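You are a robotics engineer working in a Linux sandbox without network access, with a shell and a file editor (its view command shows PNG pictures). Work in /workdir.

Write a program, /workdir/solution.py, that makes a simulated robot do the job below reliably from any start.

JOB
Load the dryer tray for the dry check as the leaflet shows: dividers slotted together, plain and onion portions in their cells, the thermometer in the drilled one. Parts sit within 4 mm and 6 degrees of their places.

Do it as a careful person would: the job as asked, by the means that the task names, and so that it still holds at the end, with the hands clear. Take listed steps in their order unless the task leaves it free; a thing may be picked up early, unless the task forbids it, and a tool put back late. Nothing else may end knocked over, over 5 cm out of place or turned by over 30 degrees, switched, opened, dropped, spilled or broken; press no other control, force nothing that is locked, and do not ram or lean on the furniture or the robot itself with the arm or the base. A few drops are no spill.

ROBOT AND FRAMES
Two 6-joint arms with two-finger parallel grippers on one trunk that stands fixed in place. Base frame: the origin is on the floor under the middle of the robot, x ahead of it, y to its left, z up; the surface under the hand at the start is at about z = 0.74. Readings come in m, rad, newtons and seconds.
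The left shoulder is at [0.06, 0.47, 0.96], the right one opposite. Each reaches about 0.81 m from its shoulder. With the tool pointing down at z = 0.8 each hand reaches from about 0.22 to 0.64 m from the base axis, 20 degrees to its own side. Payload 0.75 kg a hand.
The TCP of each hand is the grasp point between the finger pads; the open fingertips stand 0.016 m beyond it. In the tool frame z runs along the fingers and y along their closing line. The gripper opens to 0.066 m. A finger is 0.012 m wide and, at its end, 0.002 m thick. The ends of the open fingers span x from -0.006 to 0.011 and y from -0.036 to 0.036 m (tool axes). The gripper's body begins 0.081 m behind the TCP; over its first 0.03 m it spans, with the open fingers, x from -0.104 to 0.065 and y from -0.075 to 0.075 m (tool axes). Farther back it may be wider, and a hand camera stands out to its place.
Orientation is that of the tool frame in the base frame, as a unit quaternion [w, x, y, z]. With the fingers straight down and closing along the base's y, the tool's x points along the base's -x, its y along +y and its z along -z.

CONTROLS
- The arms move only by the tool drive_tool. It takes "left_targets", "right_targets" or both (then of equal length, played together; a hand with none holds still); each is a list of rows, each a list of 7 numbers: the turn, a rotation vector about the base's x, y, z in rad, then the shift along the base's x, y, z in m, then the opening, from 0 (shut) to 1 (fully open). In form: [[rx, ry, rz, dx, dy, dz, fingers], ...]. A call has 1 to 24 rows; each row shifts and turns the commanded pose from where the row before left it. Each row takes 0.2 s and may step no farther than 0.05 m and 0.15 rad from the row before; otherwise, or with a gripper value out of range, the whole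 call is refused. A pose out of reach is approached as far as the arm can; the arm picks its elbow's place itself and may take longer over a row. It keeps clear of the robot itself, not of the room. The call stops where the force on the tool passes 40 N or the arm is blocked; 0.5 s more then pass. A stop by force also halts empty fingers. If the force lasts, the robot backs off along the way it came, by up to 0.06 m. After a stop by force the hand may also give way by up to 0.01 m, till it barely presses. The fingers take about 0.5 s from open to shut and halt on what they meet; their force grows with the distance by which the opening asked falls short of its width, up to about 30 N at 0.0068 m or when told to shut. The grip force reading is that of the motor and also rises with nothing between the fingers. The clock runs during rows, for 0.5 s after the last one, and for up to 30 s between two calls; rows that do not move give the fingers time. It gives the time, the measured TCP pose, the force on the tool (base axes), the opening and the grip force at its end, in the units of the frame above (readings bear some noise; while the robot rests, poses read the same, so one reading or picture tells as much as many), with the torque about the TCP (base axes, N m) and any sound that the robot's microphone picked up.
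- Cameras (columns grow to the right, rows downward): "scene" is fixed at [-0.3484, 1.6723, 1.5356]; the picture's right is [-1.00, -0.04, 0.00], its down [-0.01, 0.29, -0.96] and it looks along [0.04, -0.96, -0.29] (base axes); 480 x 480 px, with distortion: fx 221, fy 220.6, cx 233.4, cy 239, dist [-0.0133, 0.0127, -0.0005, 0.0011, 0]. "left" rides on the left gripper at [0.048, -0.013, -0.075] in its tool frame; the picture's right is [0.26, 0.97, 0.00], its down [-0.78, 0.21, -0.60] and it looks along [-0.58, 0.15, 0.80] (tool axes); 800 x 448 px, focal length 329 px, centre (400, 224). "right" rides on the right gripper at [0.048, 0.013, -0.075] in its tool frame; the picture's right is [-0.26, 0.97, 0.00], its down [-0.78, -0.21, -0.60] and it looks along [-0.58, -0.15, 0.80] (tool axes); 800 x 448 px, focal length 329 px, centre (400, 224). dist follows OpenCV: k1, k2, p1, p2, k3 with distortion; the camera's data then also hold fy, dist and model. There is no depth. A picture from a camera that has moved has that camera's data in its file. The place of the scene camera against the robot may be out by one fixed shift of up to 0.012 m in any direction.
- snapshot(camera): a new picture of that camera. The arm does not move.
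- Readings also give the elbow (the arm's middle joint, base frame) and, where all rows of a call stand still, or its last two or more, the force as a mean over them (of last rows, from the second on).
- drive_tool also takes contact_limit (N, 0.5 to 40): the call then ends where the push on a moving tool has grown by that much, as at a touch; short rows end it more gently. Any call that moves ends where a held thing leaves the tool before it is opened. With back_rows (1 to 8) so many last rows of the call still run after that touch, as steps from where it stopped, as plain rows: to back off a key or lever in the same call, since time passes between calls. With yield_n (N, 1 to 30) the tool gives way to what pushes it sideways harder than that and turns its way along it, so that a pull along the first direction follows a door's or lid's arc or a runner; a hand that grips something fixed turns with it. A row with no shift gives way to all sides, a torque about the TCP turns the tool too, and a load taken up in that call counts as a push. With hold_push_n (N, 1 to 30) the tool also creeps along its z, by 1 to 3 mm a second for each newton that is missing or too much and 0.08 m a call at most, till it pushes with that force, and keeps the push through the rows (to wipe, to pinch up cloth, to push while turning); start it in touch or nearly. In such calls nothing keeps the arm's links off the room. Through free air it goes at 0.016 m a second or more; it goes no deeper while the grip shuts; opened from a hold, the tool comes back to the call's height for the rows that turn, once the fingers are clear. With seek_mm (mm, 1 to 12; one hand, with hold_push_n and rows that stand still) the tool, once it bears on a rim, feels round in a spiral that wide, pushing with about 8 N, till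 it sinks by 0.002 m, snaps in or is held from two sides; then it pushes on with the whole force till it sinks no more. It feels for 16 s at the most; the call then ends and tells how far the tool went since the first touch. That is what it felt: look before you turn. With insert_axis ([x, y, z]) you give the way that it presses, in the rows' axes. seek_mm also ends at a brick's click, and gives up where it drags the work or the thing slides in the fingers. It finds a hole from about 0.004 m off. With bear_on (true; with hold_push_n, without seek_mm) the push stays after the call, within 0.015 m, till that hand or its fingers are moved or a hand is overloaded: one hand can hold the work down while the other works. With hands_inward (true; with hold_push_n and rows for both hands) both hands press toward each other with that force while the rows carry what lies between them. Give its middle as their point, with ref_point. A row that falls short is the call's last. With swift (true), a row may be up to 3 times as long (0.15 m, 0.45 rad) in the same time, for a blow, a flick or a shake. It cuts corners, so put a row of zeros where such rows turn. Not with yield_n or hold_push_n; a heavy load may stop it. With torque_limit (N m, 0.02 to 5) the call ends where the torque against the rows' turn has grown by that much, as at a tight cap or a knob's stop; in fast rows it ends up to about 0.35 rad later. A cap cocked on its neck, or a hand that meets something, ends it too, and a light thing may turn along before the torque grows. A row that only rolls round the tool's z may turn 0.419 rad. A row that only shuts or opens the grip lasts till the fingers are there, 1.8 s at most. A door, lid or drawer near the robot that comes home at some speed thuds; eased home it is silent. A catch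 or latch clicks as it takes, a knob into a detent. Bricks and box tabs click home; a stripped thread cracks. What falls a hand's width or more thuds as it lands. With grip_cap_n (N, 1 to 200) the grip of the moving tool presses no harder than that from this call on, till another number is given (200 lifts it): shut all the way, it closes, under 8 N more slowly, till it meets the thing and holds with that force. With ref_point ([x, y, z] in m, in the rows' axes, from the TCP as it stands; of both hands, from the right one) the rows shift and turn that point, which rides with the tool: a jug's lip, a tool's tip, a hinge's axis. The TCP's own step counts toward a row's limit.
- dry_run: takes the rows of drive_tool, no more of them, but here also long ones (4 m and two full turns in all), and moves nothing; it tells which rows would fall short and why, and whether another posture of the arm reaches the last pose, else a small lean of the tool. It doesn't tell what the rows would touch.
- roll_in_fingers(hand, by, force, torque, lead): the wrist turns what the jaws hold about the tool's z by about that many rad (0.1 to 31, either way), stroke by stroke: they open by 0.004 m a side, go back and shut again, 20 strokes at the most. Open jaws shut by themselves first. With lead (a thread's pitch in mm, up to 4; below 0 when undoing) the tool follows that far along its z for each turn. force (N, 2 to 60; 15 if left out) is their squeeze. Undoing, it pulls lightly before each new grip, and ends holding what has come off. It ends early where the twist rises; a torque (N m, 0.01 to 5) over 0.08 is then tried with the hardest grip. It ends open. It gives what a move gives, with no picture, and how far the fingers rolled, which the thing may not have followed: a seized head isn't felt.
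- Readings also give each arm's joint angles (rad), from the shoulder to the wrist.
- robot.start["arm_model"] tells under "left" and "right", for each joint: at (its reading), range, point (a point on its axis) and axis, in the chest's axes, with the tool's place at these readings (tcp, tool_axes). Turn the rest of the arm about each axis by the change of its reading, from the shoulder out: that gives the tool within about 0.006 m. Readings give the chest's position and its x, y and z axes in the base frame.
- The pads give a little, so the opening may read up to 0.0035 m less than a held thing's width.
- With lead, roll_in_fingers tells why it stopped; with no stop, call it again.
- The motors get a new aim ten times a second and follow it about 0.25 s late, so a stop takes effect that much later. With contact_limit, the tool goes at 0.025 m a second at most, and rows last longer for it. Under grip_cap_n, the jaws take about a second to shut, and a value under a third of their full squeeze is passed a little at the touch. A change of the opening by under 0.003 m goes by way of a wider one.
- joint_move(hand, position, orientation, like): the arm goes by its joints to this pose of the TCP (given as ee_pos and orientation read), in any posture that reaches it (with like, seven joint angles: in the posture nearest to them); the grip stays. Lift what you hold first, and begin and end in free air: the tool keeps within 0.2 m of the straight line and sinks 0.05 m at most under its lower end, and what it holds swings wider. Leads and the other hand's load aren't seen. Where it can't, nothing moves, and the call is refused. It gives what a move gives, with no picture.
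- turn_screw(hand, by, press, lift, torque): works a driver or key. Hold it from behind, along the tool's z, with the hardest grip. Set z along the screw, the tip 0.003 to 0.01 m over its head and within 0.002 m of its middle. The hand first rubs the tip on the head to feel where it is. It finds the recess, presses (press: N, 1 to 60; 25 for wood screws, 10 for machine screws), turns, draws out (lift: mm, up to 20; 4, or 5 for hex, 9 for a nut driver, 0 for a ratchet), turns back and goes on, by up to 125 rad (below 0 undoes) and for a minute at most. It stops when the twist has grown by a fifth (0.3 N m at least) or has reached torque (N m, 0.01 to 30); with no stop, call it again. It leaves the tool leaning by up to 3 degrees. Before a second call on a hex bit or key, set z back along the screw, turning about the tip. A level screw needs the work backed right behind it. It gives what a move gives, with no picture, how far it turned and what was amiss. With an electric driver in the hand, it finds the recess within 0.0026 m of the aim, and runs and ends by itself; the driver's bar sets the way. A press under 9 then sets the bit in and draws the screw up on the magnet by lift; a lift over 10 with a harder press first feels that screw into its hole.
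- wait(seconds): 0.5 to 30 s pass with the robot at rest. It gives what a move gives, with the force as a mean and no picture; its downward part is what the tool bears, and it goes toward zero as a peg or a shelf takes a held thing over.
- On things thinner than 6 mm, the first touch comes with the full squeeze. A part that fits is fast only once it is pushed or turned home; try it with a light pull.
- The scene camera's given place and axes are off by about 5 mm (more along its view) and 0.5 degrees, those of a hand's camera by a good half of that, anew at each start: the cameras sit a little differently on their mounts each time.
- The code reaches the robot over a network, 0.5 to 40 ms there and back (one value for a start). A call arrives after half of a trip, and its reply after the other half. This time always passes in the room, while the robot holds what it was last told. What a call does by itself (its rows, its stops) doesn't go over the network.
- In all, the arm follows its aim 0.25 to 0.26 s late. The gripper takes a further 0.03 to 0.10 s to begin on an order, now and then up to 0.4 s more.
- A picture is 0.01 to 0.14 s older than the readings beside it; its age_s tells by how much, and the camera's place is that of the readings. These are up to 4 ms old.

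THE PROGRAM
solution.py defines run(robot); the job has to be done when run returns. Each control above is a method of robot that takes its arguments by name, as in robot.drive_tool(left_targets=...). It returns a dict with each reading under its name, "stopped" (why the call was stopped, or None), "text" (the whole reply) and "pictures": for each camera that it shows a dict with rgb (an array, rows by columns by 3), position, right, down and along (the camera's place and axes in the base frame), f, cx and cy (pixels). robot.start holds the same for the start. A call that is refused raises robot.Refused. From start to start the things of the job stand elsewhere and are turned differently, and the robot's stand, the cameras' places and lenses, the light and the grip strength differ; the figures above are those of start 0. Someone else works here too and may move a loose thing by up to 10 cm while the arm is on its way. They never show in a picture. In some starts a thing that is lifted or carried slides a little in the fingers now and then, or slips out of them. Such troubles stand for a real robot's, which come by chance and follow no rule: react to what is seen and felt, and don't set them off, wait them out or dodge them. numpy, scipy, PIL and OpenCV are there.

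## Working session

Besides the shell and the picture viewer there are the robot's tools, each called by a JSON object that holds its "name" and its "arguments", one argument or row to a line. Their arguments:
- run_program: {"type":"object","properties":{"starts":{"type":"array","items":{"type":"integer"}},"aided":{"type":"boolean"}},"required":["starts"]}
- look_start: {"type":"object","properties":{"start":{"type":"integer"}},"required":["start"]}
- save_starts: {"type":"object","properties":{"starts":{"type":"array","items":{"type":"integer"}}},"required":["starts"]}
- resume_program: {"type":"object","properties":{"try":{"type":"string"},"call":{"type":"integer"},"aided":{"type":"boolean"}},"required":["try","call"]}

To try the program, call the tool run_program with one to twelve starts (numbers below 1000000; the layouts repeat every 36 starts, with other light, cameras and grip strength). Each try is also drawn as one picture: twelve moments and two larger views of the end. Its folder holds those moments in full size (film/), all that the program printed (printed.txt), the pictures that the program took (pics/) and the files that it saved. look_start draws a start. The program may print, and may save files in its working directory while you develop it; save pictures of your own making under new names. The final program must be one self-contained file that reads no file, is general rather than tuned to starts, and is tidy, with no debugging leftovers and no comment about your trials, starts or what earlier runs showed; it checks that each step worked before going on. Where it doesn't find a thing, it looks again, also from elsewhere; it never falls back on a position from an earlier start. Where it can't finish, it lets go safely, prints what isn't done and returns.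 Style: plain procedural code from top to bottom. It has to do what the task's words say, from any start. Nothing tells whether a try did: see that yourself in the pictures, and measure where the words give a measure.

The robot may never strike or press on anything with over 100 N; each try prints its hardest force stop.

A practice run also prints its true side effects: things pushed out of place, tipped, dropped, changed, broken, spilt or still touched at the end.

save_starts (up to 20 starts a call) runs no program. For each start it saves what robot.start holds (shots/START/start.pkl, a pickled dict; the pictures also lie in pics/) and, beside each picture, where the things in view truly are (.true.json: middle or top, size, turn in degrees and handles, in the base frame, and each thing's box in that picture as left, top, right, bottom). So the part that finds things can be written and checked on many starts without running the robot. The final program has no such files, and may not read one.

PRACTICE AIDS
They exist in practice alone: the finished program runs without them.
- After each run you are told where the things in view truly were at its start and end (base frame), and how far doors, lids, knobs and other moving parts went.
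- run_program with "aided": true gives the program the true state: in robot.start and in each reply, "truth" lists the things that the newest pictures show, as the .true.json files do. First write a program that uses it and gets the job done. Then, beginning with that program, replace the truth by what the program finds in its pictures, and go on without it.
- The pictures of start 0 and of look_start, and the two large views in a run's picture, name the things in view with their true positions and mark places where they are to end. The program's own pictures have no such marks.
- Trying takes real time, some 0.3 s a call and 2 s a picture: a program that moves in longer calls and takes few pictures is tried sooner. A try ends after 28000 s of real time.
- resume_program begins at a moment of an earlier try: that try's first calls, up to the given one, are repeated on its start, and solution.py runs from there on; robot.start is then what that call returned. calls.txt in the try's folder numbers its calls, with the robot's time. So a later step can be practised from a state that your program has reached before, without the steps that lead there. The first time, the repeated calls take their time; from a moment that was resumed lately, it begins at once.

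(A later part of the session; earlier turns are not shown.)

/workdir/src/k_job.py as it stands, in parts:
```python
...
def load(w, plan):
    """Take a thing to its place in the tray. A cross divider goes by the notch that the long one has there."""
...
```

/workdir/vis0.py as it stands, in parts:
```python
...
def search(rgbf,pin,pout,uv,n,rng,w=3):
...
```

{"name": "run_program", "arguments": {
  "starts": [58,59,61,65,66,69,14,55],
  "aided": true
}}

```text
start 58: the program ran to its end; ended at 971 s after 578 calls; force stops 0; side effects: none; picture: runs/043_start58/film.png
truly, at the start (base frame, m): dryer tray middle [0.528, 0.07, 0.758], turned -90.0 degrees; long divider middle [0.38, 0.07, 0.756], turned -90.0 degrees; cross divider middle [0.282, 0.168, 0.756], turned 83.0 degrees; cross divider middle [0.337, 0.185, 0.756], turned -90.0 degrees; cross divider middle [0.338, -0.045, 0.756], turned -90.0 degrees; plain beef portion middle [0.355, 0.385, 0.759], turned 4.0 degrees; plain beef portion middle [0.412, 0.519, 0.759], turned 48.0 degrees; plain beef portion middle [0.48, 0.385, 0.759], turned -2.0 degrees; plain beef portion middle [0.673, 0.413, 0.756], turned 10.0 degrees; onion beef portion middle [0.348, -0.271, 0.759], turned -88.0 degrees; onion beef portion middle [0.36, -0.418, 0.755], turned -75.0 degrees; onion beef portion middle [0.456, -0.245, 0.759], turned -5.0 degrees; onion beef portion middle [0.463, -0.394, 0.757], turned -137.0 degrees; onion beef portion middle [0.576, -0.245, 0.759], turned 3.0 degrees; drilled onion portion middle [0.576, -0.335, 0.759], turned -2.0 degrees; button thermometer middle [0.58, 0.386, 0.763], turned -14.0 degrees
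truly, at the end (base frame, m): dryer tray middle [0.528, 0.07, 0.758], turned -90.0 degrees; long divider middle [0.38, 0.07, 0.756], turned -90.0 degrees; cross divider middle [0.282, 0.168, 0.756], turned 83.0 degrees; cross divider middle [0.272, -0.073, 0.756], turned -84.0 degrees; cross divider middle [0.337, 0.185, 0.756], turned -90.0 degrees; cross divider middle [0.338, -0.045, 0.756], turned -90.0 degrees; plain beef portion middle [0.355, 0.385, 0.759], turned 4.0 degrees; plain beef portion middle [0.412, 0.519, 0.759], turned 48.0 degrees; plain beef portion middle [0.48, 0.385, 0.759], turned -2.0 degrees; plain beef portion middle [0.673, 0.413, 0.756], turned 10.0 degrees; onion beef portion middle [0.348, -0.271, 0.759], turned -88.0 degrees; onion beef portion middle [0.36, -0.418, 0.755], turned -75.0 degrees; onion beef portion middle [0.435, -0.295, 0.759], turned -3.0 degrees; onion beef portion middle [0.463, -0.394, 0.757], turned -137.0 degrees; onion beef portion middle [0.576, -0.245, 0.759], turned 3.0 degrees; drilled onion portion middle [0.47, -0.137, 0.762], turned -90.0 degrees
calls 578 pictures 203 real s 951 cpu 161

start 59: the program ran to its end; ended at 872 s after 528 calls; force stops 0; side effects: none; picture: runs/043_start59/film.png
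truly, at the start (base frame, m): dryer tray middle [0.579, -0.03, 0.758], turned -90.0 degrees; long divider middle [0.43, -0.03, 0.756], turned -90.0 degrees; cross divider middle [0.348, 0.085, 0.756], turned -90.0 degrees; cross divider middle [0.348, -0.145, 0.756], turned -90.0 degrees; cross divider middle [0.388, 0.085, 0.756], turned -90.0 degrees; cross divider middle [0.388, -0.145, 0.756], turned -90.0 degrees; plain beef portion middle [0.352, 0.321, 0.759], turned 142.0 degrees; plain beef portion middle [0.447, 0.491, 0.751], turned 166.0 degrees; plain beef portion middle [0.531, 0.285, 0.759], turned -2.0 degrees; plain beef portion middle [0.574, 0.449, 0.755], turned 10.0 degrees; onion beef portion middle [0.386, -0.345, 0.759], turned 3.0 degrees; onion beef portion middle [0.386, -0.435, 0.759], turned -4.0 degrees; onion beef portion middle [0.506, -0.345, 0.759], turned -5.0 degrees; onion beef portion middle [0.506, -0.435, 0.759], turned 2.0 degrees; onion beef portion middle [0.622, -0.454, 0.759], turned -105.0 degrees; drilled onion portion middle [0.389, -0.509, 0.751], turned 1.0 degrees
truly, at the end (base frame, m): dryer tray middle [0.578, -0.03, 0.758], turned -90.0 degrees; long divider middle [0.43, -0.03, 0.756], turned -90.0 degrees; cross divider middle [0.348, 0.085, 0.756], turned -90.0 degrees; cross divider middle [0.348, -0.145, 0.756], turned -90.0 degrees; cross divider middle [0.388, 0.085, 0.756], turned -90.0 degrees; cross divider middle [0.388, -0.145, 0.756], turned -90.0 degrees; plain beef portion middle [0.352, 0.321, 0.759], turned 142.0 degrees; plain beef portion middle [0.447, 0.491, 0.751], turned 166.0 degrees; plain beef portion middle [0.531, 0.285, 0.759], turned -2.0 degrees; plain beef portion middle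 [0.574, 0.449, 0.755], turned 10.0 degrees; onion beef portion middle [0.386, -0.345, 0.759], turned 3.0 degrees; onion beef portion middle [0.386, -0.435, 0.759], turned -4.0 degrees; onion beef portion middle [0.506, -0.345, 0.759], turned -5.0 degrees; onion beef portion middle [0.506, -0.435, 0.759], turned 2.0 degrees; onion beef portion middle [0.622, -0.454, 0.759], turned -105.0 degrees; drilled onion portion middle [0.524, -0.229, 0.762], turned 90.0 degrees
calls 528 pictures 161 real s 834 cpu 105

start 61: the program ran to its end; ended at 835 s after 490 calls; force stops 0; side effects: none; picture: runs/043_start61/film.png
truly, at the start (base frame, m): dryer tray middle [0.529, -0.03, 0.758], turned -90.0 degrees; long divider middle [0.381, -0.03, 0.756], turned -90.0 degrees; cross divider middle [0.297, 0.085, 0.756], turned -90.0 degrees; cross divider middle [0.287, -0.16, 0.756], turned 83.0 degrees; cross divider middle [0.338, 0.085, 0.756], turned -90.0 degrees; cross divider middle [0.338, -0.145, 0.756], turned -90.0 degrees; plain beef portion middle [0.356, 0.285, 0.759], turned 4.0 degrees; plain beef portion middle [0.488, 0.285, 0.759], turned -14.0 degrees; plain beef portion middle [0.623, 0.412, 0.759], turned -158.0 degrees; plain beef portion middle [0.48, 0.399, 0.759], turned -4.0 degrees; onion beef portion middle [0.336, -0.345, 0.759], turned 3.0 degrees; onion beef portion middle [0.336, -0.435, 0.759], turned -4.0 degrees; onion beef portion middle [0.447, -0.426, 0.759], turned 88.0 degrees; onion beef portion middle [0.333, -0.538, 0.751], turned 10.0 degrees; onion beef portion middle [0.514, -0.564, 0.751], turned -3.0 degrees; drilled onion portion middle [0.592, -0.396, 0.759], turned 145.0 degrees
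truly, at the end (base frame, m): dryer tray middle [0.528, -0.03, 0.758], turned -90.0 degrees; long divider middle [0.381, -0.03, 0.756], turned -90.0 degrees; cross divider middle [0.287, -0.16, 0.756], turned 83.0 degrees; cross divider middle [0.338, 0.085, 0.756], turned -90.0 degrees; cross divider middle [0.338, -0.145, 0.756], turned -90.0 degrees; plain beef portion middle [0.356, 0.285, 0.759], turned 4.0 degrees; plain beef portion middle [0.488, 0.285, 0.759], turned -14.0 degrees; plain beef portion middle [0.623, 0.412, 0.759], turned -158.0 degrees; plain beef portion middle [0.48, 0.399, 0.759], turned -4.0 degrees; onion beef portion middle [0.336, -0.345, 0.759], turned 3.0 degrees; onion beef portion middle [0.336, -0.435, 0.759], turned -4.0 degrees; onion beef portion middle [0.447, -0.426, 0.759], turned 88.0 degrees; onion beef portion middle [0.333, -0.538, 0.751], turned 10.0 degrees; onion beef portion middle [0.514, -0.564, 0.751], turned -3.0 degrees; drilled onion portion middle [0.472, -0.236, 0.762], turned 87.0 degrees; button thermometer middle [0.472, -0.234, 0.775], turned -31.0 degrees
calls 490 pictures 155 real s 787 cpu 98

start 65: the program ran to its end; ended at 647 s after 349 calls; force stops 0; side effects: none; picture: runs/043_start65/film.png
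truly, at the start (base frame, m): dryer tray middle [0.579, 0.07, 0.758], turned -90.0 degrees; long divider middle [0.43, 0.07, 0.756], turned -90.0 degrees; cross divider middle [0.348, 0.185, 0.756], turned -90.0 degrees; cross divider middle [0.348, -0.045, 0.756], turned -90.0 degrees; cross divider middle [0.388, 0.185, 0.756], turned -90.0 degrees; cross divider middle [0.388, -0.045, 0.756], turned -90.0 degrees; plain beef portion middle [0.406, 0.385, 0.759], turned 4.0 degrees; plain beef portion middle [0.406, 0.475, 0.759], turned -3.0 degrees; plain beef portion middle [0.531, 0.385, 0.759], turned -2.0 degrees; plain beef portion middle [0.529, 0.523, 0.759], turned -68.0 degrees; onion beef portion middle [0.374, -0.252, 0.759], turned -100.0 degrees; onion beef portion middle [0.348, -0.427, 0.751], turned 164.0 degrees; onion beef portion middle [0.607, -0.461, 0.751], turned -175.0 degrees; onion beef portion middle [0.471, -0.397, 0.757], turned 136.0 degrees; onion beef portion middle [0.626, -0.245, 0.759], turned 3.0 degrees; drilled onion portion middle [0.626, -0.335, 0.759], turned -2.0 degrees
truly, at the end (base frame, m): dryer tray middle [0.579, 0.07, 0.758], turned -90.0 degrees; long divider middle [0.43, 0.07, 0.756], turned -90.0 degrees; cross divider middle [0.348, 0.185, 0.756], turned -90.0 degrees; cross divider middle [0.348, -0.045, 0.756], turned -90.0 degrees; cross divider middle [0.388, 0.185, 0.756], turned -90.0 degrees; cross divider middle [0.388, -0.045, 0.756], turned -90.0 degrees; plain beef portion middle [0.406, 0.385, 0.759], turned 4.0 degrees; plain beef portion middle [0.406, 0.475, 0.759], turned -3.0 degrees; plain beef portion middle [0.531, 0.385, 0.759], turned -2.0 degrees; plain beef portion middle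 [0.529, 0.523, 0.759], turned -68.0 degrees; onion beef portion middle [0.374, -0.252, 0.759], turned -100.0 degrees; onion beef portion middle [0.348, -0.427, 0.751], turned 164.0 degrees; onion beef portion middle [0.607, -0.461, 0.751], turned -175.0 degrees; onion beef portion middle [0.471, -0.397, 0.757], turned 136.0 degrees; onion beef portion middle [0.626, -0.245, 0.759], turned 3.0 degrees; drilled onion portion middle [0.527, -0.126, 0.762], turned 90.0 degrees
calls 349 pictures 106 real s 646 cpu 92

start 66: the program ran to its end; ended at 859 s after 492 calls; force stops 0; side effects: none; picture: runs/043_start66/film.png
truly, at the start (base frame, m): dryer tray middle [0.529, 0.02, 0.758], turned -90.0 degrees; long divider middle [0.381, 0.02, 0.756], turned -90.0 degrees; cross divider middle [0.298, 0.135, 0.756], turned -90.0 degrees; cross divider middle [0.298, -0.095, 0.756], turned -90.0 degrees; cross divider middle [0.338, 0.135, 0.756], turned -90.0 degrees; cross divider middle [0.336, -0.084, 0.756], turned -89.0 degrees; plain beef portion middle [0.306, 0.332, 0.759], turned -174.0 degrees; plain beef portion middle [0.313, 0.476, 0.758], turned -11.0 degrees; plain beef portion middle [0.481, 0.335, 0.759], turned -2.0 degrees; plain beef portion middle [0.45, 0.444, 0.759], turned 159.0 degrees; onion beef portion middle [0.381, -0.495, 0.751], turned 90.0 degrees; onion beef portion middle [0.336, -0.385, 0.759], turned -4.0 degrees; onion beef portion middle [0.456, -0.295, 0.759], turned -5.0 degrees; onion beef portion middle [0.456, -0.385, 0.759], turned 2.0 degrees; onion beef portion middle [0.576, -0.295, 0.759], turned 3.0 degrees; drilled onion portion middle [0.579, -0.415, 0.759], turned 131.0 degrees
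truly, at the end (base frame, m): dryer tray middle [0.528, 0.02, 0.758], turned -90.0 degrees; long divider middle [0.381, 0.02, 0.756], turned -90.0 degrees; cross divider middle [0.298, 0.135, 0.756], turned -90.0 degrees; cross divider middle [0.298, -0.095, 0.756], turned -90.0 degrees; cross divider middle [0.338, 0.135, 0.756], turned -90.0 degrees; cross divider middle [0.336, -0.084, 0.756], turned -89.0 degrees; plain beef portion middle [0.306, 0.332, 0.759], turned -174.0 degrees; plain beef portion middle [0.313, 0.476, 0.758], turned -11.0 degrees; plain beef portion middle [0.481, 0.335, 0.759], turned -2.0 degrees; plain beef portion middle [0.45, 0.444, 0.759], turned 159.0 degrees; onion beef portion middle [0.381, -0.495, 0.751], turned 90.0 degrees; onion beef portion middle [0.336, -0.385, 0.759], turned -4.0 degrees; onion beef portion middle [0.456, -0.295, 0.759], turned -5.0 degrees; onion beef portion middle [0.456, -0.385, 0.759], turned 2.0 degrees; onion beef portion middle [0.576, -0.295, 0.759], turned 3.0 degrees; drilled onion portion middle [0.472, -0.178, 0.762], turned 91.0 degrees
calls 492 pictures 159 real s 809 cpu 104

start 69: the program ran to its end; ended at 803 s after 472 calls; force stops 0; side effects: none; picture: runs/043_start69/film.png
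truly, at the start (base frame, m): dryer tray middle [0.579, -0.03, 0.758], turned -90.0 degrees; long divider middle [0.431, -0.03, 0.756], turned -90.0 degrees; cross divider middle [0.347, 0.085, 0.756], turned -90.0 degrees; cross divider middle [0.348, -0.145, 0.756], turned -90.0 degrees; cross divider middle [0.387, 0.085, 0.756], turned -90.0 degrees; cross divider middle [0.388, -0.145, 0.756], turned -90.0 degrees; plain beef portion middle [0.345, 0.249, 0.759], turned -176.0 degrees; plain beef portion middle [0.369, 0.438, 0.757], turned 40.0 degrees; plain beef portion middle [0.53, 0.285, 0.759], turned -2.0 degrees; plain beef portion middle [0.538, 0.395, 0.759], turned -95.0 degrees; onion beef portion middle [0.386, -0.345, 0.759], turned 3.0 degrees; onion beef portion middle [0.414, -0.475, 0.759], turned -109.0 degrees; onion beef portion middle [0.506, -0.345, 0.759], turned -5.0 degrees; onion beef portion middle [0.521, -0.467, 0.759], turned -56.0 degrees; onion beef portion middle [0.644, -0.377, 0.759], turned 114.0 degrees; drilled onion portion middle [0.634, -0.537, 0.751], turned 2.0 degrees
truly, at the end (base frame, m): dryer tray middle [0.579, -0.03, 0.758], turned -90.0 degrees; long divider middle [0.431, -0.03, 0.756], turned -90.0 degrees; cross divider middle [0.347, 0.085, 0.756], turned -90.0 degrees; cross divider middle [0.348, -0.145, 0.756], turned -90.0 degrees; cross divider middle [0.387, 0.085, 0.756], turned -90.0 degrees; cross divider middle [0.388, -0.145, 0.756], turned -90.0 degrees; plain beef portion middle [0.345, 0.249, 0.759], turned -176.0 degrees; plain beef portion middle [0.369, 0.438, 0.757], turned 40.0 degrees; plain beef portion middle [0.53, 0.285, 0.759], turned -2.0 degrees; plain beef portion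 middle [0.538, 0.395, 0.759], turned -95.0 degrees; onion beef portion middle [0.386, -0.345, 0.759], turned 3.0 degrees; onion beef portion middle [0.414, -0.475, 0.759], turned -109.0 degrees; onion beef portion middle [0.506, -0.345, 0.759], turned -5.0 degrees; onion beef portion middle [0.521, -0.467, 0.759], turned -56.0 degrees; onion beef portion middle [0.644, -0.377, 0.759], turned 114.0 degrees; drilled onion portion middle [0.515, -0.232, 0.762], turned 89.0 degrees
calls 472 pictures 152 real s 767 cpu 97

start 14: the program ran to its end; ended at 246 s after 135 calls; force stops 0; side effects: none; picture: runs/043_start14/film.png
truly, at the start (base frame, m): dryer tray middle [0.629, 0.12, 0.758], turned -90.0 degrees; long divider middle [0.481, 0.12, 0.756], turned -90.0 degrees; cross divider middle [0.355, 0.142, 0.748], turned -90.0 degrees; cross divider middle [0.398, 0.005, 0.756], turned -90.0 degrees; cross divider middle [0.438, 0.235, 0.756], turned -90.0 degrees; cross divider middle [0.438, 0.005, 0.756], turned -90.0 degrees; plain beef portion middle [0.456, 0.436, 0.759], turned 3.0 degrees; plain beef portion middle [0.409, 0.572, 0.759], turned -94.0 degrees; plain beef portion middle [0.581, 0.435, 0.759], turned -2.0 degrees; plain beef portion middle [0.595, 0.539, 0.759], turned 57.0 degrees; onion beef portion middle [0.436, -0.195, 0.759], turned 3.0 degrees; onion beef portion middle [0.425, -0.319, 0.759], turned 10.0 degrees; onion beef portion middle [0.556, -0.195, 0.759], turned -5.0 degrees; onion beef portion middle [0.628, -0.415, 0.751], turned 4.0 degrees; onion beef portion middle [0.676, -0.195, 0.759], turned 3.0 degrees; drilled onion portion middle [0.689, -0.308, 0.759], turned 134.0 degrees
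truly, at the end (base frame, m): dryer tray middle [0.629, 0.12, 0.758], turned -90.0 degrees; long divider middle [0.481, 0.12, 0.756], turned -90.0 degrees; cross divider middle [0.355, 0.142, 0.748], turned -90.0 degrees; cross divider middle [0.438, 0.235, 0.756], turned -90.0 degrees; plain beef portion middle [0.456, 0.436, 0.759], turned 3.0 degrees; plain beef portion middle [0.409, 0.572, 0.759], turned -94.0 degrees; plain beef portion middle [0.581, 0.435, 0.759], turned -2.0 degrees; plain beef portion middle [0.595, 0.539, 0.759], turned 57.0 degrees; onion beef portion middle [0.436, -0.195, 0.759], turned 3.0 degrees; onion beef portion middle [0.425, -0.319, 0.759], turned 10.0 degrees; onion beef portion middle [0.556, -0.195, 0.759], turned -5.0 degrees; onion beef portion middle [0.628, -0.415, 0.751], turned 4.0 degrees; onion beef portion middle [0.674, -0.187, 0.759], turned 4.0 degrees; drilled onion portion middle [0.657, -0.232, 0.777], turned -176.0 degrees; button thermometer middle [0.413, 0.384, 0.763], turned -10.0 degrees; green board middle [0.553, 0.12, 0.744], turned -90.0 degrees
Traceback (most recent call last):
  File "solution.py", line 2259, in run
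    try: _run(robot)
         ~~~~^^^^^^^
  File "solution.py", line 2243, in _run
    if not lies_at(drilled,w.tray.pose@STEPS['drilled'][0],0.012): advance(w,'drilled');continue
           ~~~~~~~^^^^^^^^^^^^^^^^^^^^^^^^^^^^^^^^^^^^^^^^^^^^^^^
  File "solution.py", line 1838, in lies_at
    local, tolerance = inverse(pose) @ thing.pose, tolerance or thing.tolerance
                                       ^^^^^^^^^^
AttributeError: 'NoneType' object has no attribute 'pose'
calls 135 pictures 71 real s 430 cpu 118

start 55: the program ran to its end; ended at 844 s after 488 calls; force stops 0; side effects: none; picture: runs/043_start55/film.png
truly, at the start (base frame, m): dryer tray middle [0.529, 0.02, 0.758], turned -90.0 degrees; long divider middle [0.38, 0.02, 0.756], turned -90.0 degrees; cross divider middle [0.281, 0.149, 0.756], turned -98.0 degrees; cross divider middle [0.338, 0.135, 0.756], turned -90.0 degrees; cross divider middle [0.338, -0.095, 0.756], turned -90.0 degrees; plain beef portion middle [0.305, 0.353, 0.759], turned 146.0 degrees; plain beef portion middle [0.309, 0.48, 0.758], turned 51.0 degrees; plain beef portion middle [0.467, 0.373, 0.759], turned 23.0 degrees; plain beef portion middle [0.472, 0.536, 0.751], turned -31.0 degrees; onion beef portion middle [0.336, -0.295, 0.759], turned 3.0 degrees; onion beef portion middle [0.311, -0.418, 0.759], turned -71.0 degrees; onion beef portion middle [0.456, -0.295, 0.759], turned -5.0 degrees; onion beef portion middle [0.448, -0.47, 0.755], turned 48.0 degrees; onion beef portion middle [0.576, -0.295, 0.759], turned 3.0 degrees; drilled onion portion middle [0.573, -0.419, 0.759], turned 3.0 degrees; green board middle [0.453, 0.02, 0.744], turned -90.0 degrees
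truly, at the end (base frame, m): dryer tray middle [0.528, 0.02, 0.758], turned -90.0 degrees; long divider middle [0.38, 0.02, 0.756], turned -90.0 degrees; cross divider middle [0.281, 0.149, 0.756], turned -98.0 degrees; cross divider middle [0.298, -0.095, 0.756], turned -90.0 degrees; cross divider middle [0.338, 0.135, 0.756], turned -90.0 degrees; cross divider middle [0.338, -0.095, 0.756], turned -90.0 degrees; plain beef portion middle [0.305, 0.353, 0.759], turned 146.0 degrees; plain beef portion middle [0.309, 0.48, 0.758], turned 51.0 degrees; plain beef portion middle [0.467, 0.373, 0.759], turned 23.0 degrees; plain beef portion middle [0.472, 0.536, 0.751], turned -31.0 degrees; onion beef portion middle [0.336, -0.295, 0.759], turned 3.0 degrees; onion beef portion middle [0.311, -0.418, 0.759], turned -71.0 degrees; onion beef portion middle [0.456, -0.295, 0.759], turned -5.0 degrees; onion beef portion middle [0.448, -0.47, 0.755], turned 48.0 degrees; onion beef portion middle [0.576, -0.295, 0.759], turned 3.0 degrees; drilled onion portion middle [0.468, -0.187, 0.762], turned 90.0 degrees
calls 488 pictures 155 real s 786 cpu 99
```

```bash
cd /workdir && cat > rs.py <<'EOF'
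import sys,glob,re,collections
R=collections.defaultdict(list)
for f in sorted(glob.glob(f'runs/{sys.argv[1]}*/notes.txt')):
    for l in open(f):
        m=re.search(r'RESULT (\S+) \[(\d+)\] est (\S+)',l)
        if m: R[m[1]].append(int(m[2]))
for k in sorted(R): print(k,len(R[k]),'<=5: %.2f'%(sum(x<=5 for x in R[k])/len(R[k])),sorted(R[k]))
EOF
python rs.py 043; grep -E "RESULT| in rim|leant|loose|TROUBLE" runs/043_start61/notes.txt | cut -c1-170 | head -50; grep -h TROUBLE runs/043*/notes.txt | head -20
```

```text
0 26 <=5: 0.15 [3, 3, 3, 3, 6, 6, 7, 7, 8, 8, 8, 9, 9, 9, 9, 10, 10, 10, 10, 10, 10, 10, 10, 11, 11, 11]
1 19 <=5: 0.16 [4, 5, 5, 6, 8, 8, 9, 9, 10, 10, 10, 10, 10, 10, 11, 11, 11, 11, 11]
2 16 <=5: 0.19 [4, 5, 5, 9, 9, 9, 9, 10, 10, 10, 10, 10, 10, 10, 10, 11]
3 16 <=5: 0.19 [2, 3, 4, 7, 7, 9, 9, 10, 10, 10, 10, 10, 11, 11, 11, 11]
96 in rim 0.3 -0.5 lean -0.0 0.3 z 5.2 w 28.0 [([0.484, -0.227, 0.778], 3)] [[0.483, -0.226, 0.762]]
98 leant -1 rim -1.0 -2.3 lean 0.6 0.3 z 3.5 w 28.0 [([0.483, -0.229, 0.777], 6)] [[0.482, -0.228, 0.762]]
100 loose rim -0.6 -2.0 lean 0.5 0.3 z 3.6 w 31.1 [([0.484, -0.229, 0.775], 9)] [[0.482, -0.228, 0.762]]
113 RESULT 0 [9] est 8.6 dir 4.6 -7.2 off 2.0 -3.1 29.4 drilled [[0.482, -0.228, 0.762]] 309.8 -437.3 762.0
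130 in rim 0.6 1.0 lean -0.1 0.2 z 5.3 w 27.8 [([0.481, -0.228, 0.78], 1)] [[0.481, -0.229, 0.762]]
134 leant 1 rim -1.0 3.3 lean 0.2 0.2 z 1.1 w 29.0 [([0.478, -0.226, 0.776], 2)] [[0.479, -0.227, 0.762]]
137 loose rim -1.0 3.5 lean 0.3 0.2 z 0.7 w 33.6 [([0.48, -0.226, 0.775], 10)] [[0.479, -0.227, 0.762]]
150 RESULT 3 [10] est 8.9 dir 8.8 0.1 off 4.4 0.0 29.1 drilled [[0.479, -0.227, 0.762]] 304.6 -436.2 762.0
169 in rim 0.0 0.2 lean 0.1 -0.3 z 4.0 w 27.8 [([0.477, -0.228, 0.779], 1)] [[0.477, -0.228, 0.762]]
171 leant -1 rim -1.1 -3.1 lean 0.5 -0.3 z 2.7 w 27.8 [([0.476, -0.231, 0.777], 3)] [[0.476, -0.23, 0.762]]
173 loose rim -1.5 -2.9 lean 0.6 -0.3 z 2.2 w 31.8 [([0.477, -0.23, 0.775], 8)] [[0.475, -0.23, 0.762]]
187 RESULT 0 [8] est 7.5 dir 4.0 -6.3 off 2.0 -2.7 29.6 drilled [[0.475, -0.23, 0.762]] 301.0 -436.4 762.0
205 in rim -0.3 -0.2 lean -0.0 -0.7 z 5.1 w 28.2 [([0.475, -0.23, 0.78], 1)] [[0.475, -0.229, 0.762]]
208 leant 1 rim -1.8 2.4 lean 0.8 -0.7 z 2.7 w 28.2 [([0.473, -0.227, 0.777], 4)] [[0.473, -0.228, 0.762]]
210 loose rim -2.1 2.8 lean 0.9 -0.7 z 2.5 w 32.4 [([0.474, -0.227, 0.775], 10)] [[0.473, -0.229, 0.762]]
224 RESULT 1 [10] est 9.6 dir 8.2 4.9 off 4.3 2.5 29.1 drilled [[0.473, -0.229, 0.762]] 297.1 -435.6 762.1
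241 in rim -0.2 0.1 lean -0.0 -0.1 z 4.8 w 28.1 [([0.473, -0.231, 0.78], 0)] [[0.474, -0.23, 0.762]]
244 leant -1 rim -2.3 -3.6 lean 0.7 -0.1 z 1.6 w 28.1 [([0.472, -0.235, 0.777], 3)] [[0.472, -0.235, 0.762]]
258 RESULT 2 [9] est 8.3 dir 0.3 -8.3 off -0.0 -3.9 29.1 drilled [[0.472, -0.234, 0.762]] 297.3 -437.3 762.1
275 in rim -1.7 -0.8 lean 0.3 1.0 z 2.8 w 27.7 [([0.47, -0.235, 0.777], 2)] [[0.47, -0.235, 0.762]]
279 leant 1 rim -1.6 2.4 lean 0.3 1.0 z 0.8 w 28.8 [([0.47, -0.232, 0.775], 3)] [[0.469, -0.232, 0.762]]
282 loose rim -1.7 2.5 lean 0.4 1.0 z 0.8 w 33.7 [([0.47, -0.231, 0.775], 6)] [[0.469, -0.232, 0.762]]
310 RESULT 3 [10] est 10.4 dir 0.8 10.3 off 1.4 5.0 29.0 drilled [[0.479, -0.226, 0.762]] 304.2 -435.7 762.3
327 in rim 0.4 -0.0 lean 0.0 0.3 z 3.7 w 28.3 [([0.478, -0.227, 0.779], 1)] [[0.478, -0.227, 0.762]]
329 leant -1 rim 0.5 -2.3 lean 0.1 0.3 z 3.1 w 28.3 [([0.479, -0.23, 0.778], 3)] [[0.478, -0.229, 0.762]]
331 loose rim 0.1 -2.1 lean 0.2 0.3 z 2.9 w 32.5 [([0.478, -0.23, 0.775], 6)] [[0.479, -0.229, 0.762]]
345 RESULT 0 [6] est 7.2 dir -7.2 0.2 off -3.3 -0.0 29.4 drilled [[0.479, -0.229, 0.762]] 305.5 -436.9 762.3
362 in rim 0.2 -0.2 lean -0.1 0.3 z 4.4 w 28.2 [([0.479, -0.23, 0.779], 1)] [[0.48, -0.23, 0.762]]
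365 leant 1 rim -1.1 1.4 lean 0.3 0.3 z 2.2 w 28.2 [([0.478, -0.229, 0.777], 3)] [[0.478, -0.229, 0.762]]
367 loose rim -1.5 1.0 lean 0.4 0.3 z 1.9 w 31.9 [([0.48, -0.229, 0.775], 11)] [[0.478, -0.231, 0.762]]
381 RESULT 1 [11] est 9.4 dir 8.0 4.9 off 4.3 2.8 29.0 drilled [[0.478, -0.231, 0.762]] 305.0 -437.3 762.3
399 in rim 0.3 0.2 lean -0.1 -0.2 z 5.2 w 28.0 [([0.478, -0.233, 0.78], 1)] [[0.478, -0.233, 0.762]]
402 leant 1 rim -0.7 -0.4 lean 0.2 -0.2 z 2.7 w 28.0 [([0.477, -0.233, 0.778], 2)] [[0.477, -0.233, 0.762]]
416 RESULT 2 [10] est 9.9 dir -2.2 9.6 off -0.2 5.5 29.0 drilled [[0.477, -0.233, 0.762]] 303.5 -437.7 762.3
434 in rim 0.9 0.9 lean -0.1 0.4 z 6.2 w 27.9 [([0.476, -0.234, 0.782], 1)] [[0.476, -0.234, 0.762]]
438 leant 1 rim 0.8 2.7 lean 0.1 0.4 z -0.0 w 28.9 [([0.475, -0.232, 0.775], 3)] [[0.475, -0.233, 0.762]]
441 loose rim 1.4 2.3 lean -0.2 0.4 z 0.4 w 34.9 [([0.473, -0.231, 0.775], 10)] [[0.475, -0.232, 0.762]]
455 RESULT 3 [10] est 9.6 dir -5.7 7.7 off -2.1 4.5 28.9 drilled [[0.475, -0.232, 0.762]] 300.4 -437.2 762.3
472 in rim -0.5 -0.1 lean 0.2 -0.2 z 4.9 w 27.9 [([0.473, -0.236, 0.78], 0)] [[0.474, -0.235, 0.762]]
474 leant 1 rim -2.2 1.9 lean 0.4 -0.2 z 3.2 w 27.9 [([0.471, -0.234, 0.778], 3)] [[0.471, -0.235, 0.762]]
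476 loose rim -2.5 2.8 lean 0.5 -0.2 z 2.9 w 32.0 [([0.472, -0.234, 0.775], 9)] [[0.472, -0.236, 0.762]]
490 RESULT 0 [9] est 8.9 dir 6.4 6.1 off 3.2 3.4 29.3 drilled [[0.472, -0.236, 0.762]] 297.5 -437.7 762.3
48 TROUBLE a move was stopped: stopped in row 15 (right hand): the held thing left the tool; the commanded pose is now the measured one 
64 TROUBLE the portion is not in the fingers 
135 TROUBLE cannot find every portion 
320 TROUBLE the fingers are held up on their way to the portion 
370 TROUBLE the fingers are held up on their way to the portion 
418 TROUBLE the fingers are held up on their way to the portion 
164 TROUBLE the fingers are held up on their way to the thermometer 
183 TROUBLE the fingers are held up on their way to the thermometer 
202 TROUBLE the fingers are held up on their way to the thermometer 
217 TROUBLE the fingers are held up on their way to the thermometer 
236 TROUBLE the fingers are held up on their way to the thermometer 
256 TROUBLE the fingers are held up on their way to the thermometer 
340 TROUBLE the fingers are held up on their way to the thermometer 
```

```bash
cd /workdir && cut -c1-200 runs/043_start14/notes.txt | grep -v "aslant\|level\| found " | tail -40
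```

```text
38 spot 416.0 388.0 756.0 -> 412.0 402.3 763.4 tilt 91 0.08/0.09 0.33/0.48 0.22/0.32 ([0.413, 0.384, 0.763], 92)
38 == plan drilled right lean40 off25 yaw90 cost 9.1 from 692.5 -303.6 759.0 gap 0.005 wanted 0.187
42 before portion -1.0 -1.1 0.0 0.0 0.0 0.0 seen 0.94/0.98 n73 drilled 0.75 0.12 q7 | true 428 60 1 y-136 t0 est-true 1.4 1.3 -0.6 y0.6
44 down portion 0.2 0.1 0.1 
46 shut portion -0.6 -0.5 -0.0 w 66.1 56.9
48 TROUBLE a move was stopped: stopped in row 15 (right hand): the held thing left the tool; the commanded pose is now the measured one 
57 == plan drilled right lean30 off-8 yaw93 cost 7.2 from 656.9 -236.8 773.1 gap 0.006 wanted 0.188
60 before portion -0.1 -0.7 0.0 -0.0 -0.0 0.1 seen 0.91/0.94 n63 drilled 0.90 0.09 q20 | true 361 25 15 y-87 t35 est-true 0.4 2.1 -0.5 y0.2
62 down portion -0.3 -0.3 -0.1 
64 shut portion -1.6 -1.1 -1.0 w 66.1 21.0
64 TROUBLE the portion is not in the fingers 
135 TROUBLE cannot find every portion 
```

```bash
cd /workdir && ls start0/pics; python - <<'EOF'
import json,glob
for f in glob.glob('shots/0/pics/*true.json')[:1]+glob.glob('shots/0/*.json')[:1]:
    d=json.load(open(f)); print(f, type(d))
    for x in (d if isinstance(d,list) else d.get('things',d)):
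        if 'therm' in str(x) or 'drill' in str(x) or 'place' in str(x): print(x)
EOF
ls runs/043_start61/ | grep -v "^k_\|^m0" ; ls runs/043_start61/pics | head -5; ls v | head -80
```

```text
000_left.json
000_left.png
000_right.json
000_right.png
000_scene.json
000_scene.png
shots/0/pics/000_scene.true.json <class 'dict'>
{'name': 'drilled onion portion', 'centre': [0.643, -0.489, 0.758], 'size': [0.09, 0.058, 0.022], 'yaw': -15.0, 'tilt': 10, 'foot_top_z': [0.74, 0.776], 'box': [142, 246, 152, 250]}
calls.txt
film
film.png
log.pkl
notes.txt
pics
printed.txt
solution.py
000_left.json
000_left.png
000_right.json
000_right.png
000_scene.json
D_left.pkl
D_right.pkl
a.png
a.txt
b.png
b.txt
cal_010_start0.pkl
cal_010_start14.pkl
cal_010_start15.pkl
cal_010_start17.pkl
cal_010_start22.pkl
cal_010_start30.pkl
e1_0.pkl
e1_28.pkl
e1a.txt
e2.txt
f00.png
f01.png
f02.png
f03.png
f04.png
f05.png
f06.png
f07.png
f08.png
f09.png
f10.png
f100.png
f101.png
f102.png
f103.png
f104.png
f105.png
f106.png
f107.png
f108.png
f109.png
f11.png
f110.png
f111.png
f112.png
f113.png
f114.png
f115.png
f116.png
f117.png
f118.png
f119.png
f12.png
f120.png
f121.png
f122.png
f123.png
f124.png
f125.png
f126.png
f127.png
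f128.png
f129.png
f13.png
f130.png
f131.png
f132.png
f133.png
f134.png
f135.png
f136.png
f137.png
f138.png
f139.png
f14.png
f15.png
f16.png
f17.png
f18.png
f19.png
f20.png
f21.png
f22.png
f23.png
```

View /workdir/start0/pics/000_left.png

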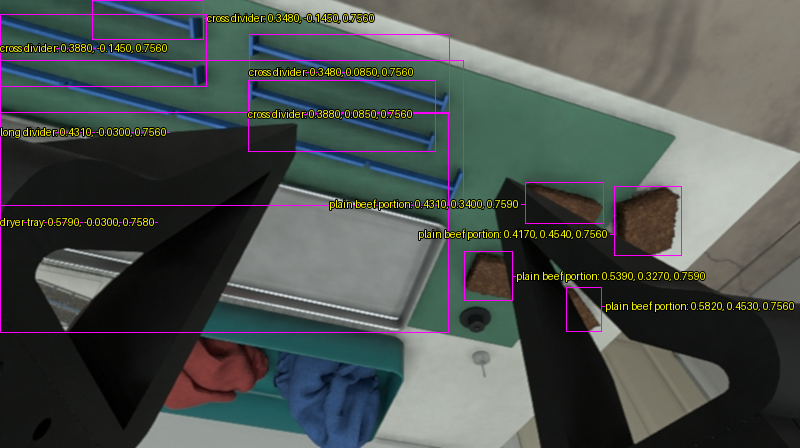

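```bash
cd /workdir && ls runs/043_start61/pics | grep png | sed -n 48,70p | tr '\n' ' '; cat mm.py | head -30
```

```text
135_right.png 138_right.png 147_right.png 148_left.png 154_right.png 158_right.png 161_right.png 167_right.png 168_left.png 171_right.png 174_right.png 176_right.png 180_right.png 192_right.png 193_left.png 197_right.png 199_right.png 201_right.png 206_right.png 207_left.png 211_right.png 214_right.png 216_right.png import sys,cv2,numpy as np,glob
# mm.py run cols scale names...
run=glob.glob(f'runs/{sys.argv[1]}*')[0];cols=int(sys.argv[2]);sc=float(sys.argv[3]);ims=[]
for n in sys.argv[4:]:
    n,_,j=n.partition('_')
    for f in sorted(glob.glob(f'{run}/m{int(n):04d}_{j or "*"}.jpg')): ims.append(cv2.resize(cv2.imread(f),None,fx=sc,fy=sc,interpolation=cv2.INTER_AREA if sc<1 else cv2.INTER_CUBIC))
while len(ims)%cols: ims.append(np.zeros_like(ims[0]))
cv2.imwrite('v/m.png',np.vstack([np.hstack(ims[i:i+cols]) for i in range(0,len(ims),cols)]))
```

```bash
cd /workdir && python - <<'EOF'
import cv2,numpy as np
r='runs/043_start61/pics/'
ims=[cv2.imread(r+n)[::-1,::-1] for n in ['167_right.png','171_right.png','174_right.png','176_right.png','168_left.png','158_right.png']]
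c=[cv2.resize(i[40:300,250:550],None,fx=2,fy=2,interpolation=cv2.INTER_CUBIC) if k<4 else cv2.resize(i[140:400,250:550],None,fx=2,fy=2,interpolation=cv2.INTER_CUBIC) for k,i in enumerate(ims)]
cv2.imwrite('v/m.png',np.vstack([np.hstack(c[:3]),np.hstack(c[3:])]))
EOF
```

```text
(no output)
```

View /workdir/v/m.png

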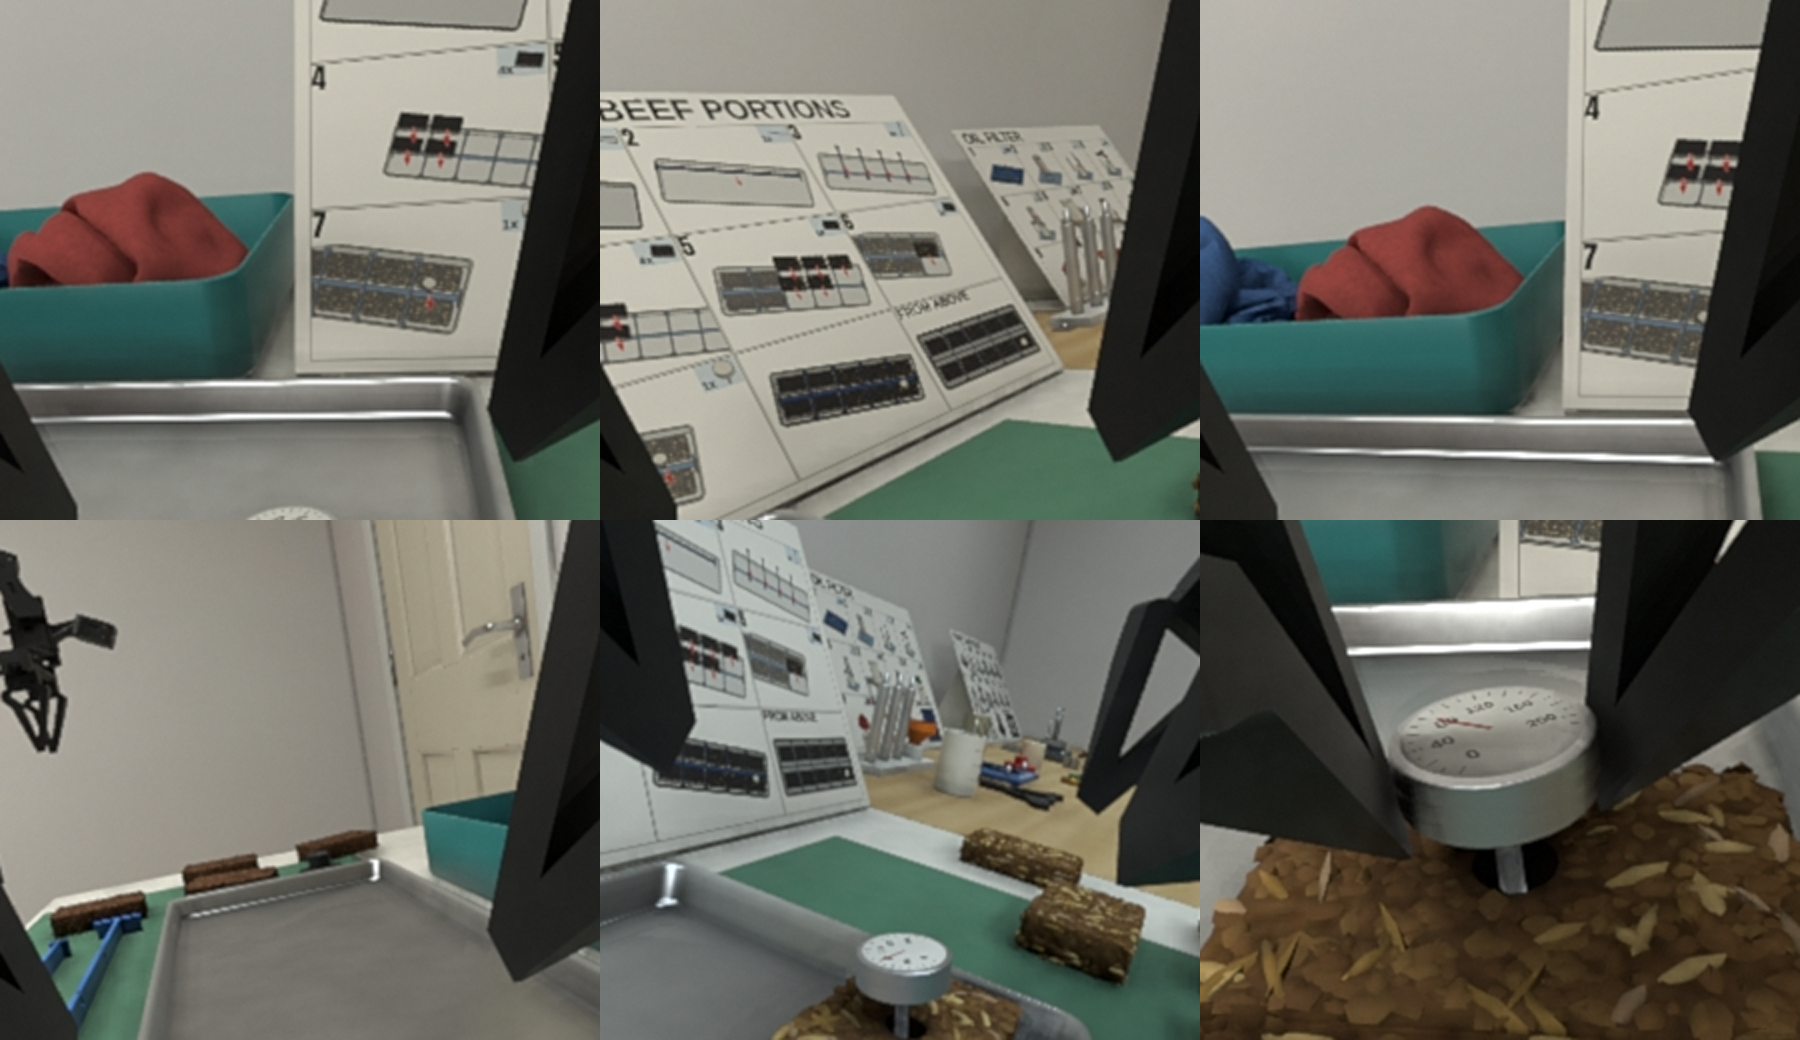

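```bash
cd /workdir && python - <<'EOF'
import cv2,numpy as np,glob
r='runs/043_start61/pics/'
fs=sorted(glob.glob(r+'*.png'))
print([f.split('/')[-1] for f in fs[25:50]])
ims=[cv2.resize(cv2.imread(f)[::-1,::-1],None,fx=0.4,fy=0.4,interpolation=cv2.INTER_AREA) for f in fs[26:56]]
for i,f in zip(ims,fs[26:56]): cv2.putText(i,f.split('/')[-1],(3,15),0,0.5,(255,255,0),1)
cv2.imwrite('v/m.png',np.vstack([np.hstack(ims[i:i+5]) for i in range(0,30,5)]))
EOF
```

```text
['045_left.png', '050_right.png', '059_right.png', '061_right.png', '069_right.png', '073_left.png', '076_left.png', '078_left.png', '083_left.png', '093_left.png', '094_right.png', '102_right.png', '103_left.png', '111_right.png', '112_left.png', '115_right.png', '117_right.png', '120_right.png', '125_right.png', '126_left.png', '130_right.png', '132_right.png', '135_right.png', '138_right.png', '147_right.png']
```

View /workdir/v/m.png

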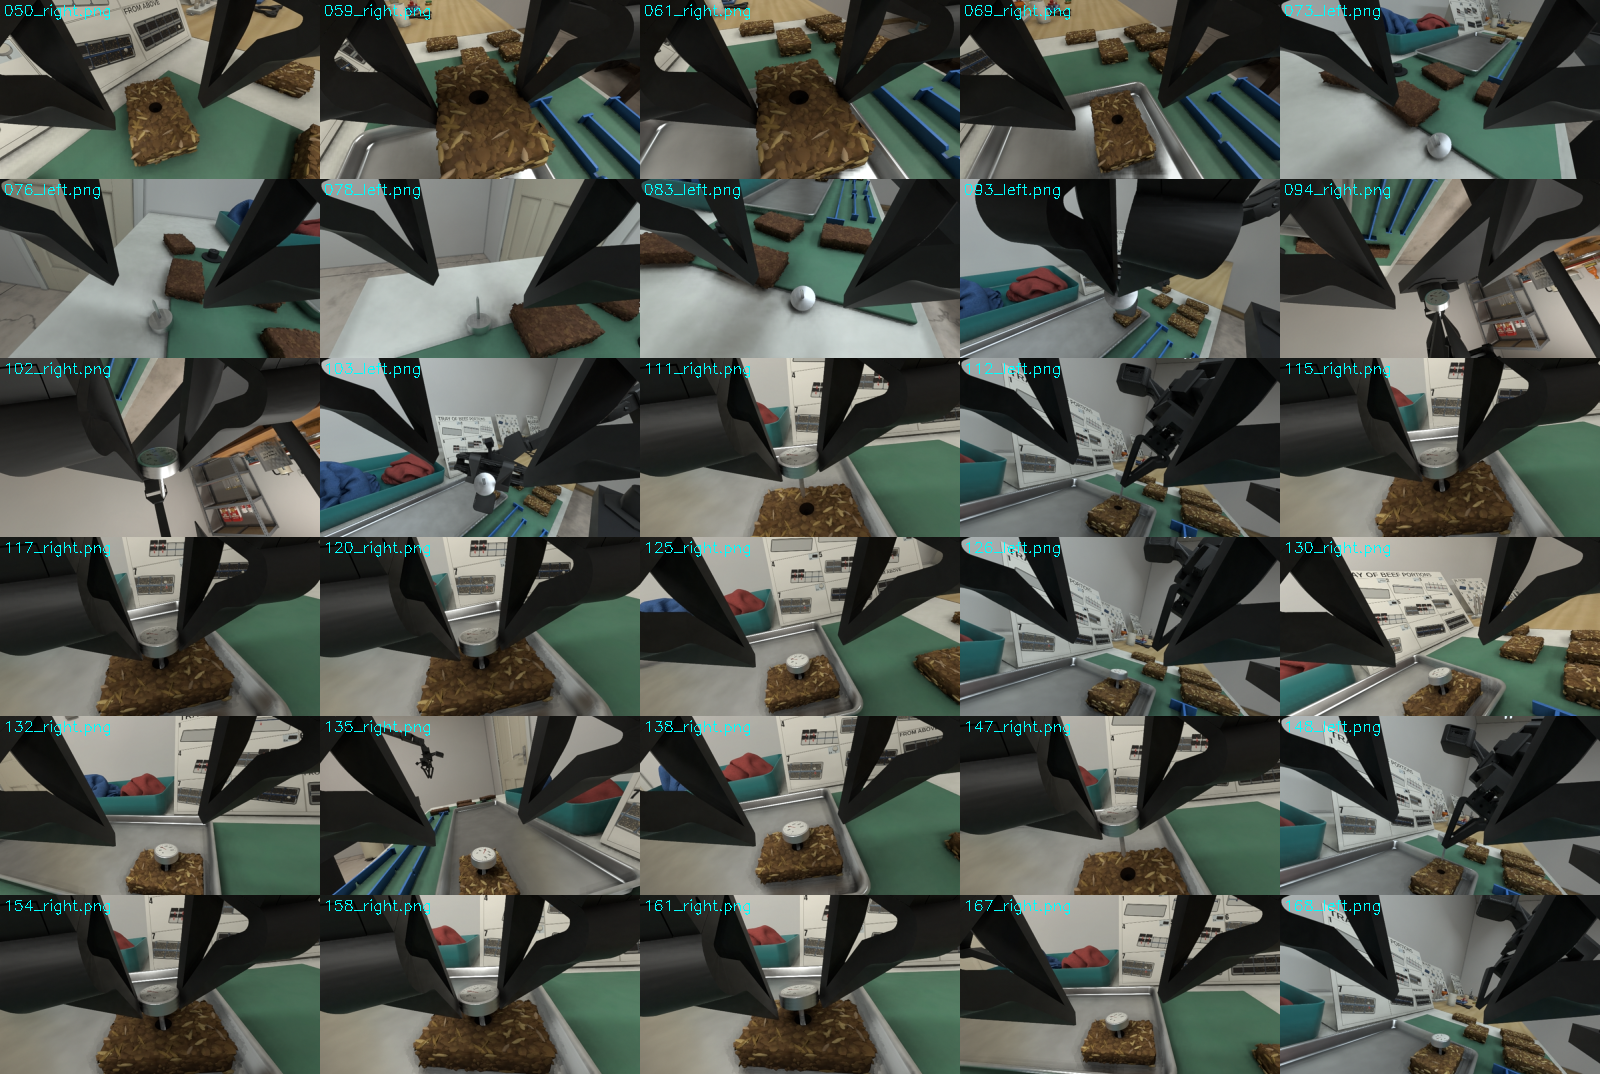

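```bash
cd /workdir && python - <<'EOF'
import cv2,numpy as np,glob
r='runs/043_start61/pics/'
L=[('059_right',398,243),('111_right',415,378),('147_right',420,395),('154_right',400,305),('158_right',400,305),('161_right',400,305),('132_right',415,380),('135_right',405,390),('138_right',390,320),('078_left',395,320),('147_right',410,340),('130_right',400,365)]
c=[]
for n,x,y in L:
    i=cv2.imread(r+n+'.png')[::-1,::-1]
    i=np.uint8(255*(i/255.)**0.55)
    c.append(cv2.resize(i[y-36:y+36,x-45:x+45],None,fx=5,fy=5,interpolation=cv2.INTER_CUBIC))
cv2.imwrite('v/m.png',np.vstack([np.hstack(c[i:i+4]) for i in range(0,12,4)]))
EOF
```

```text
(no output)
```

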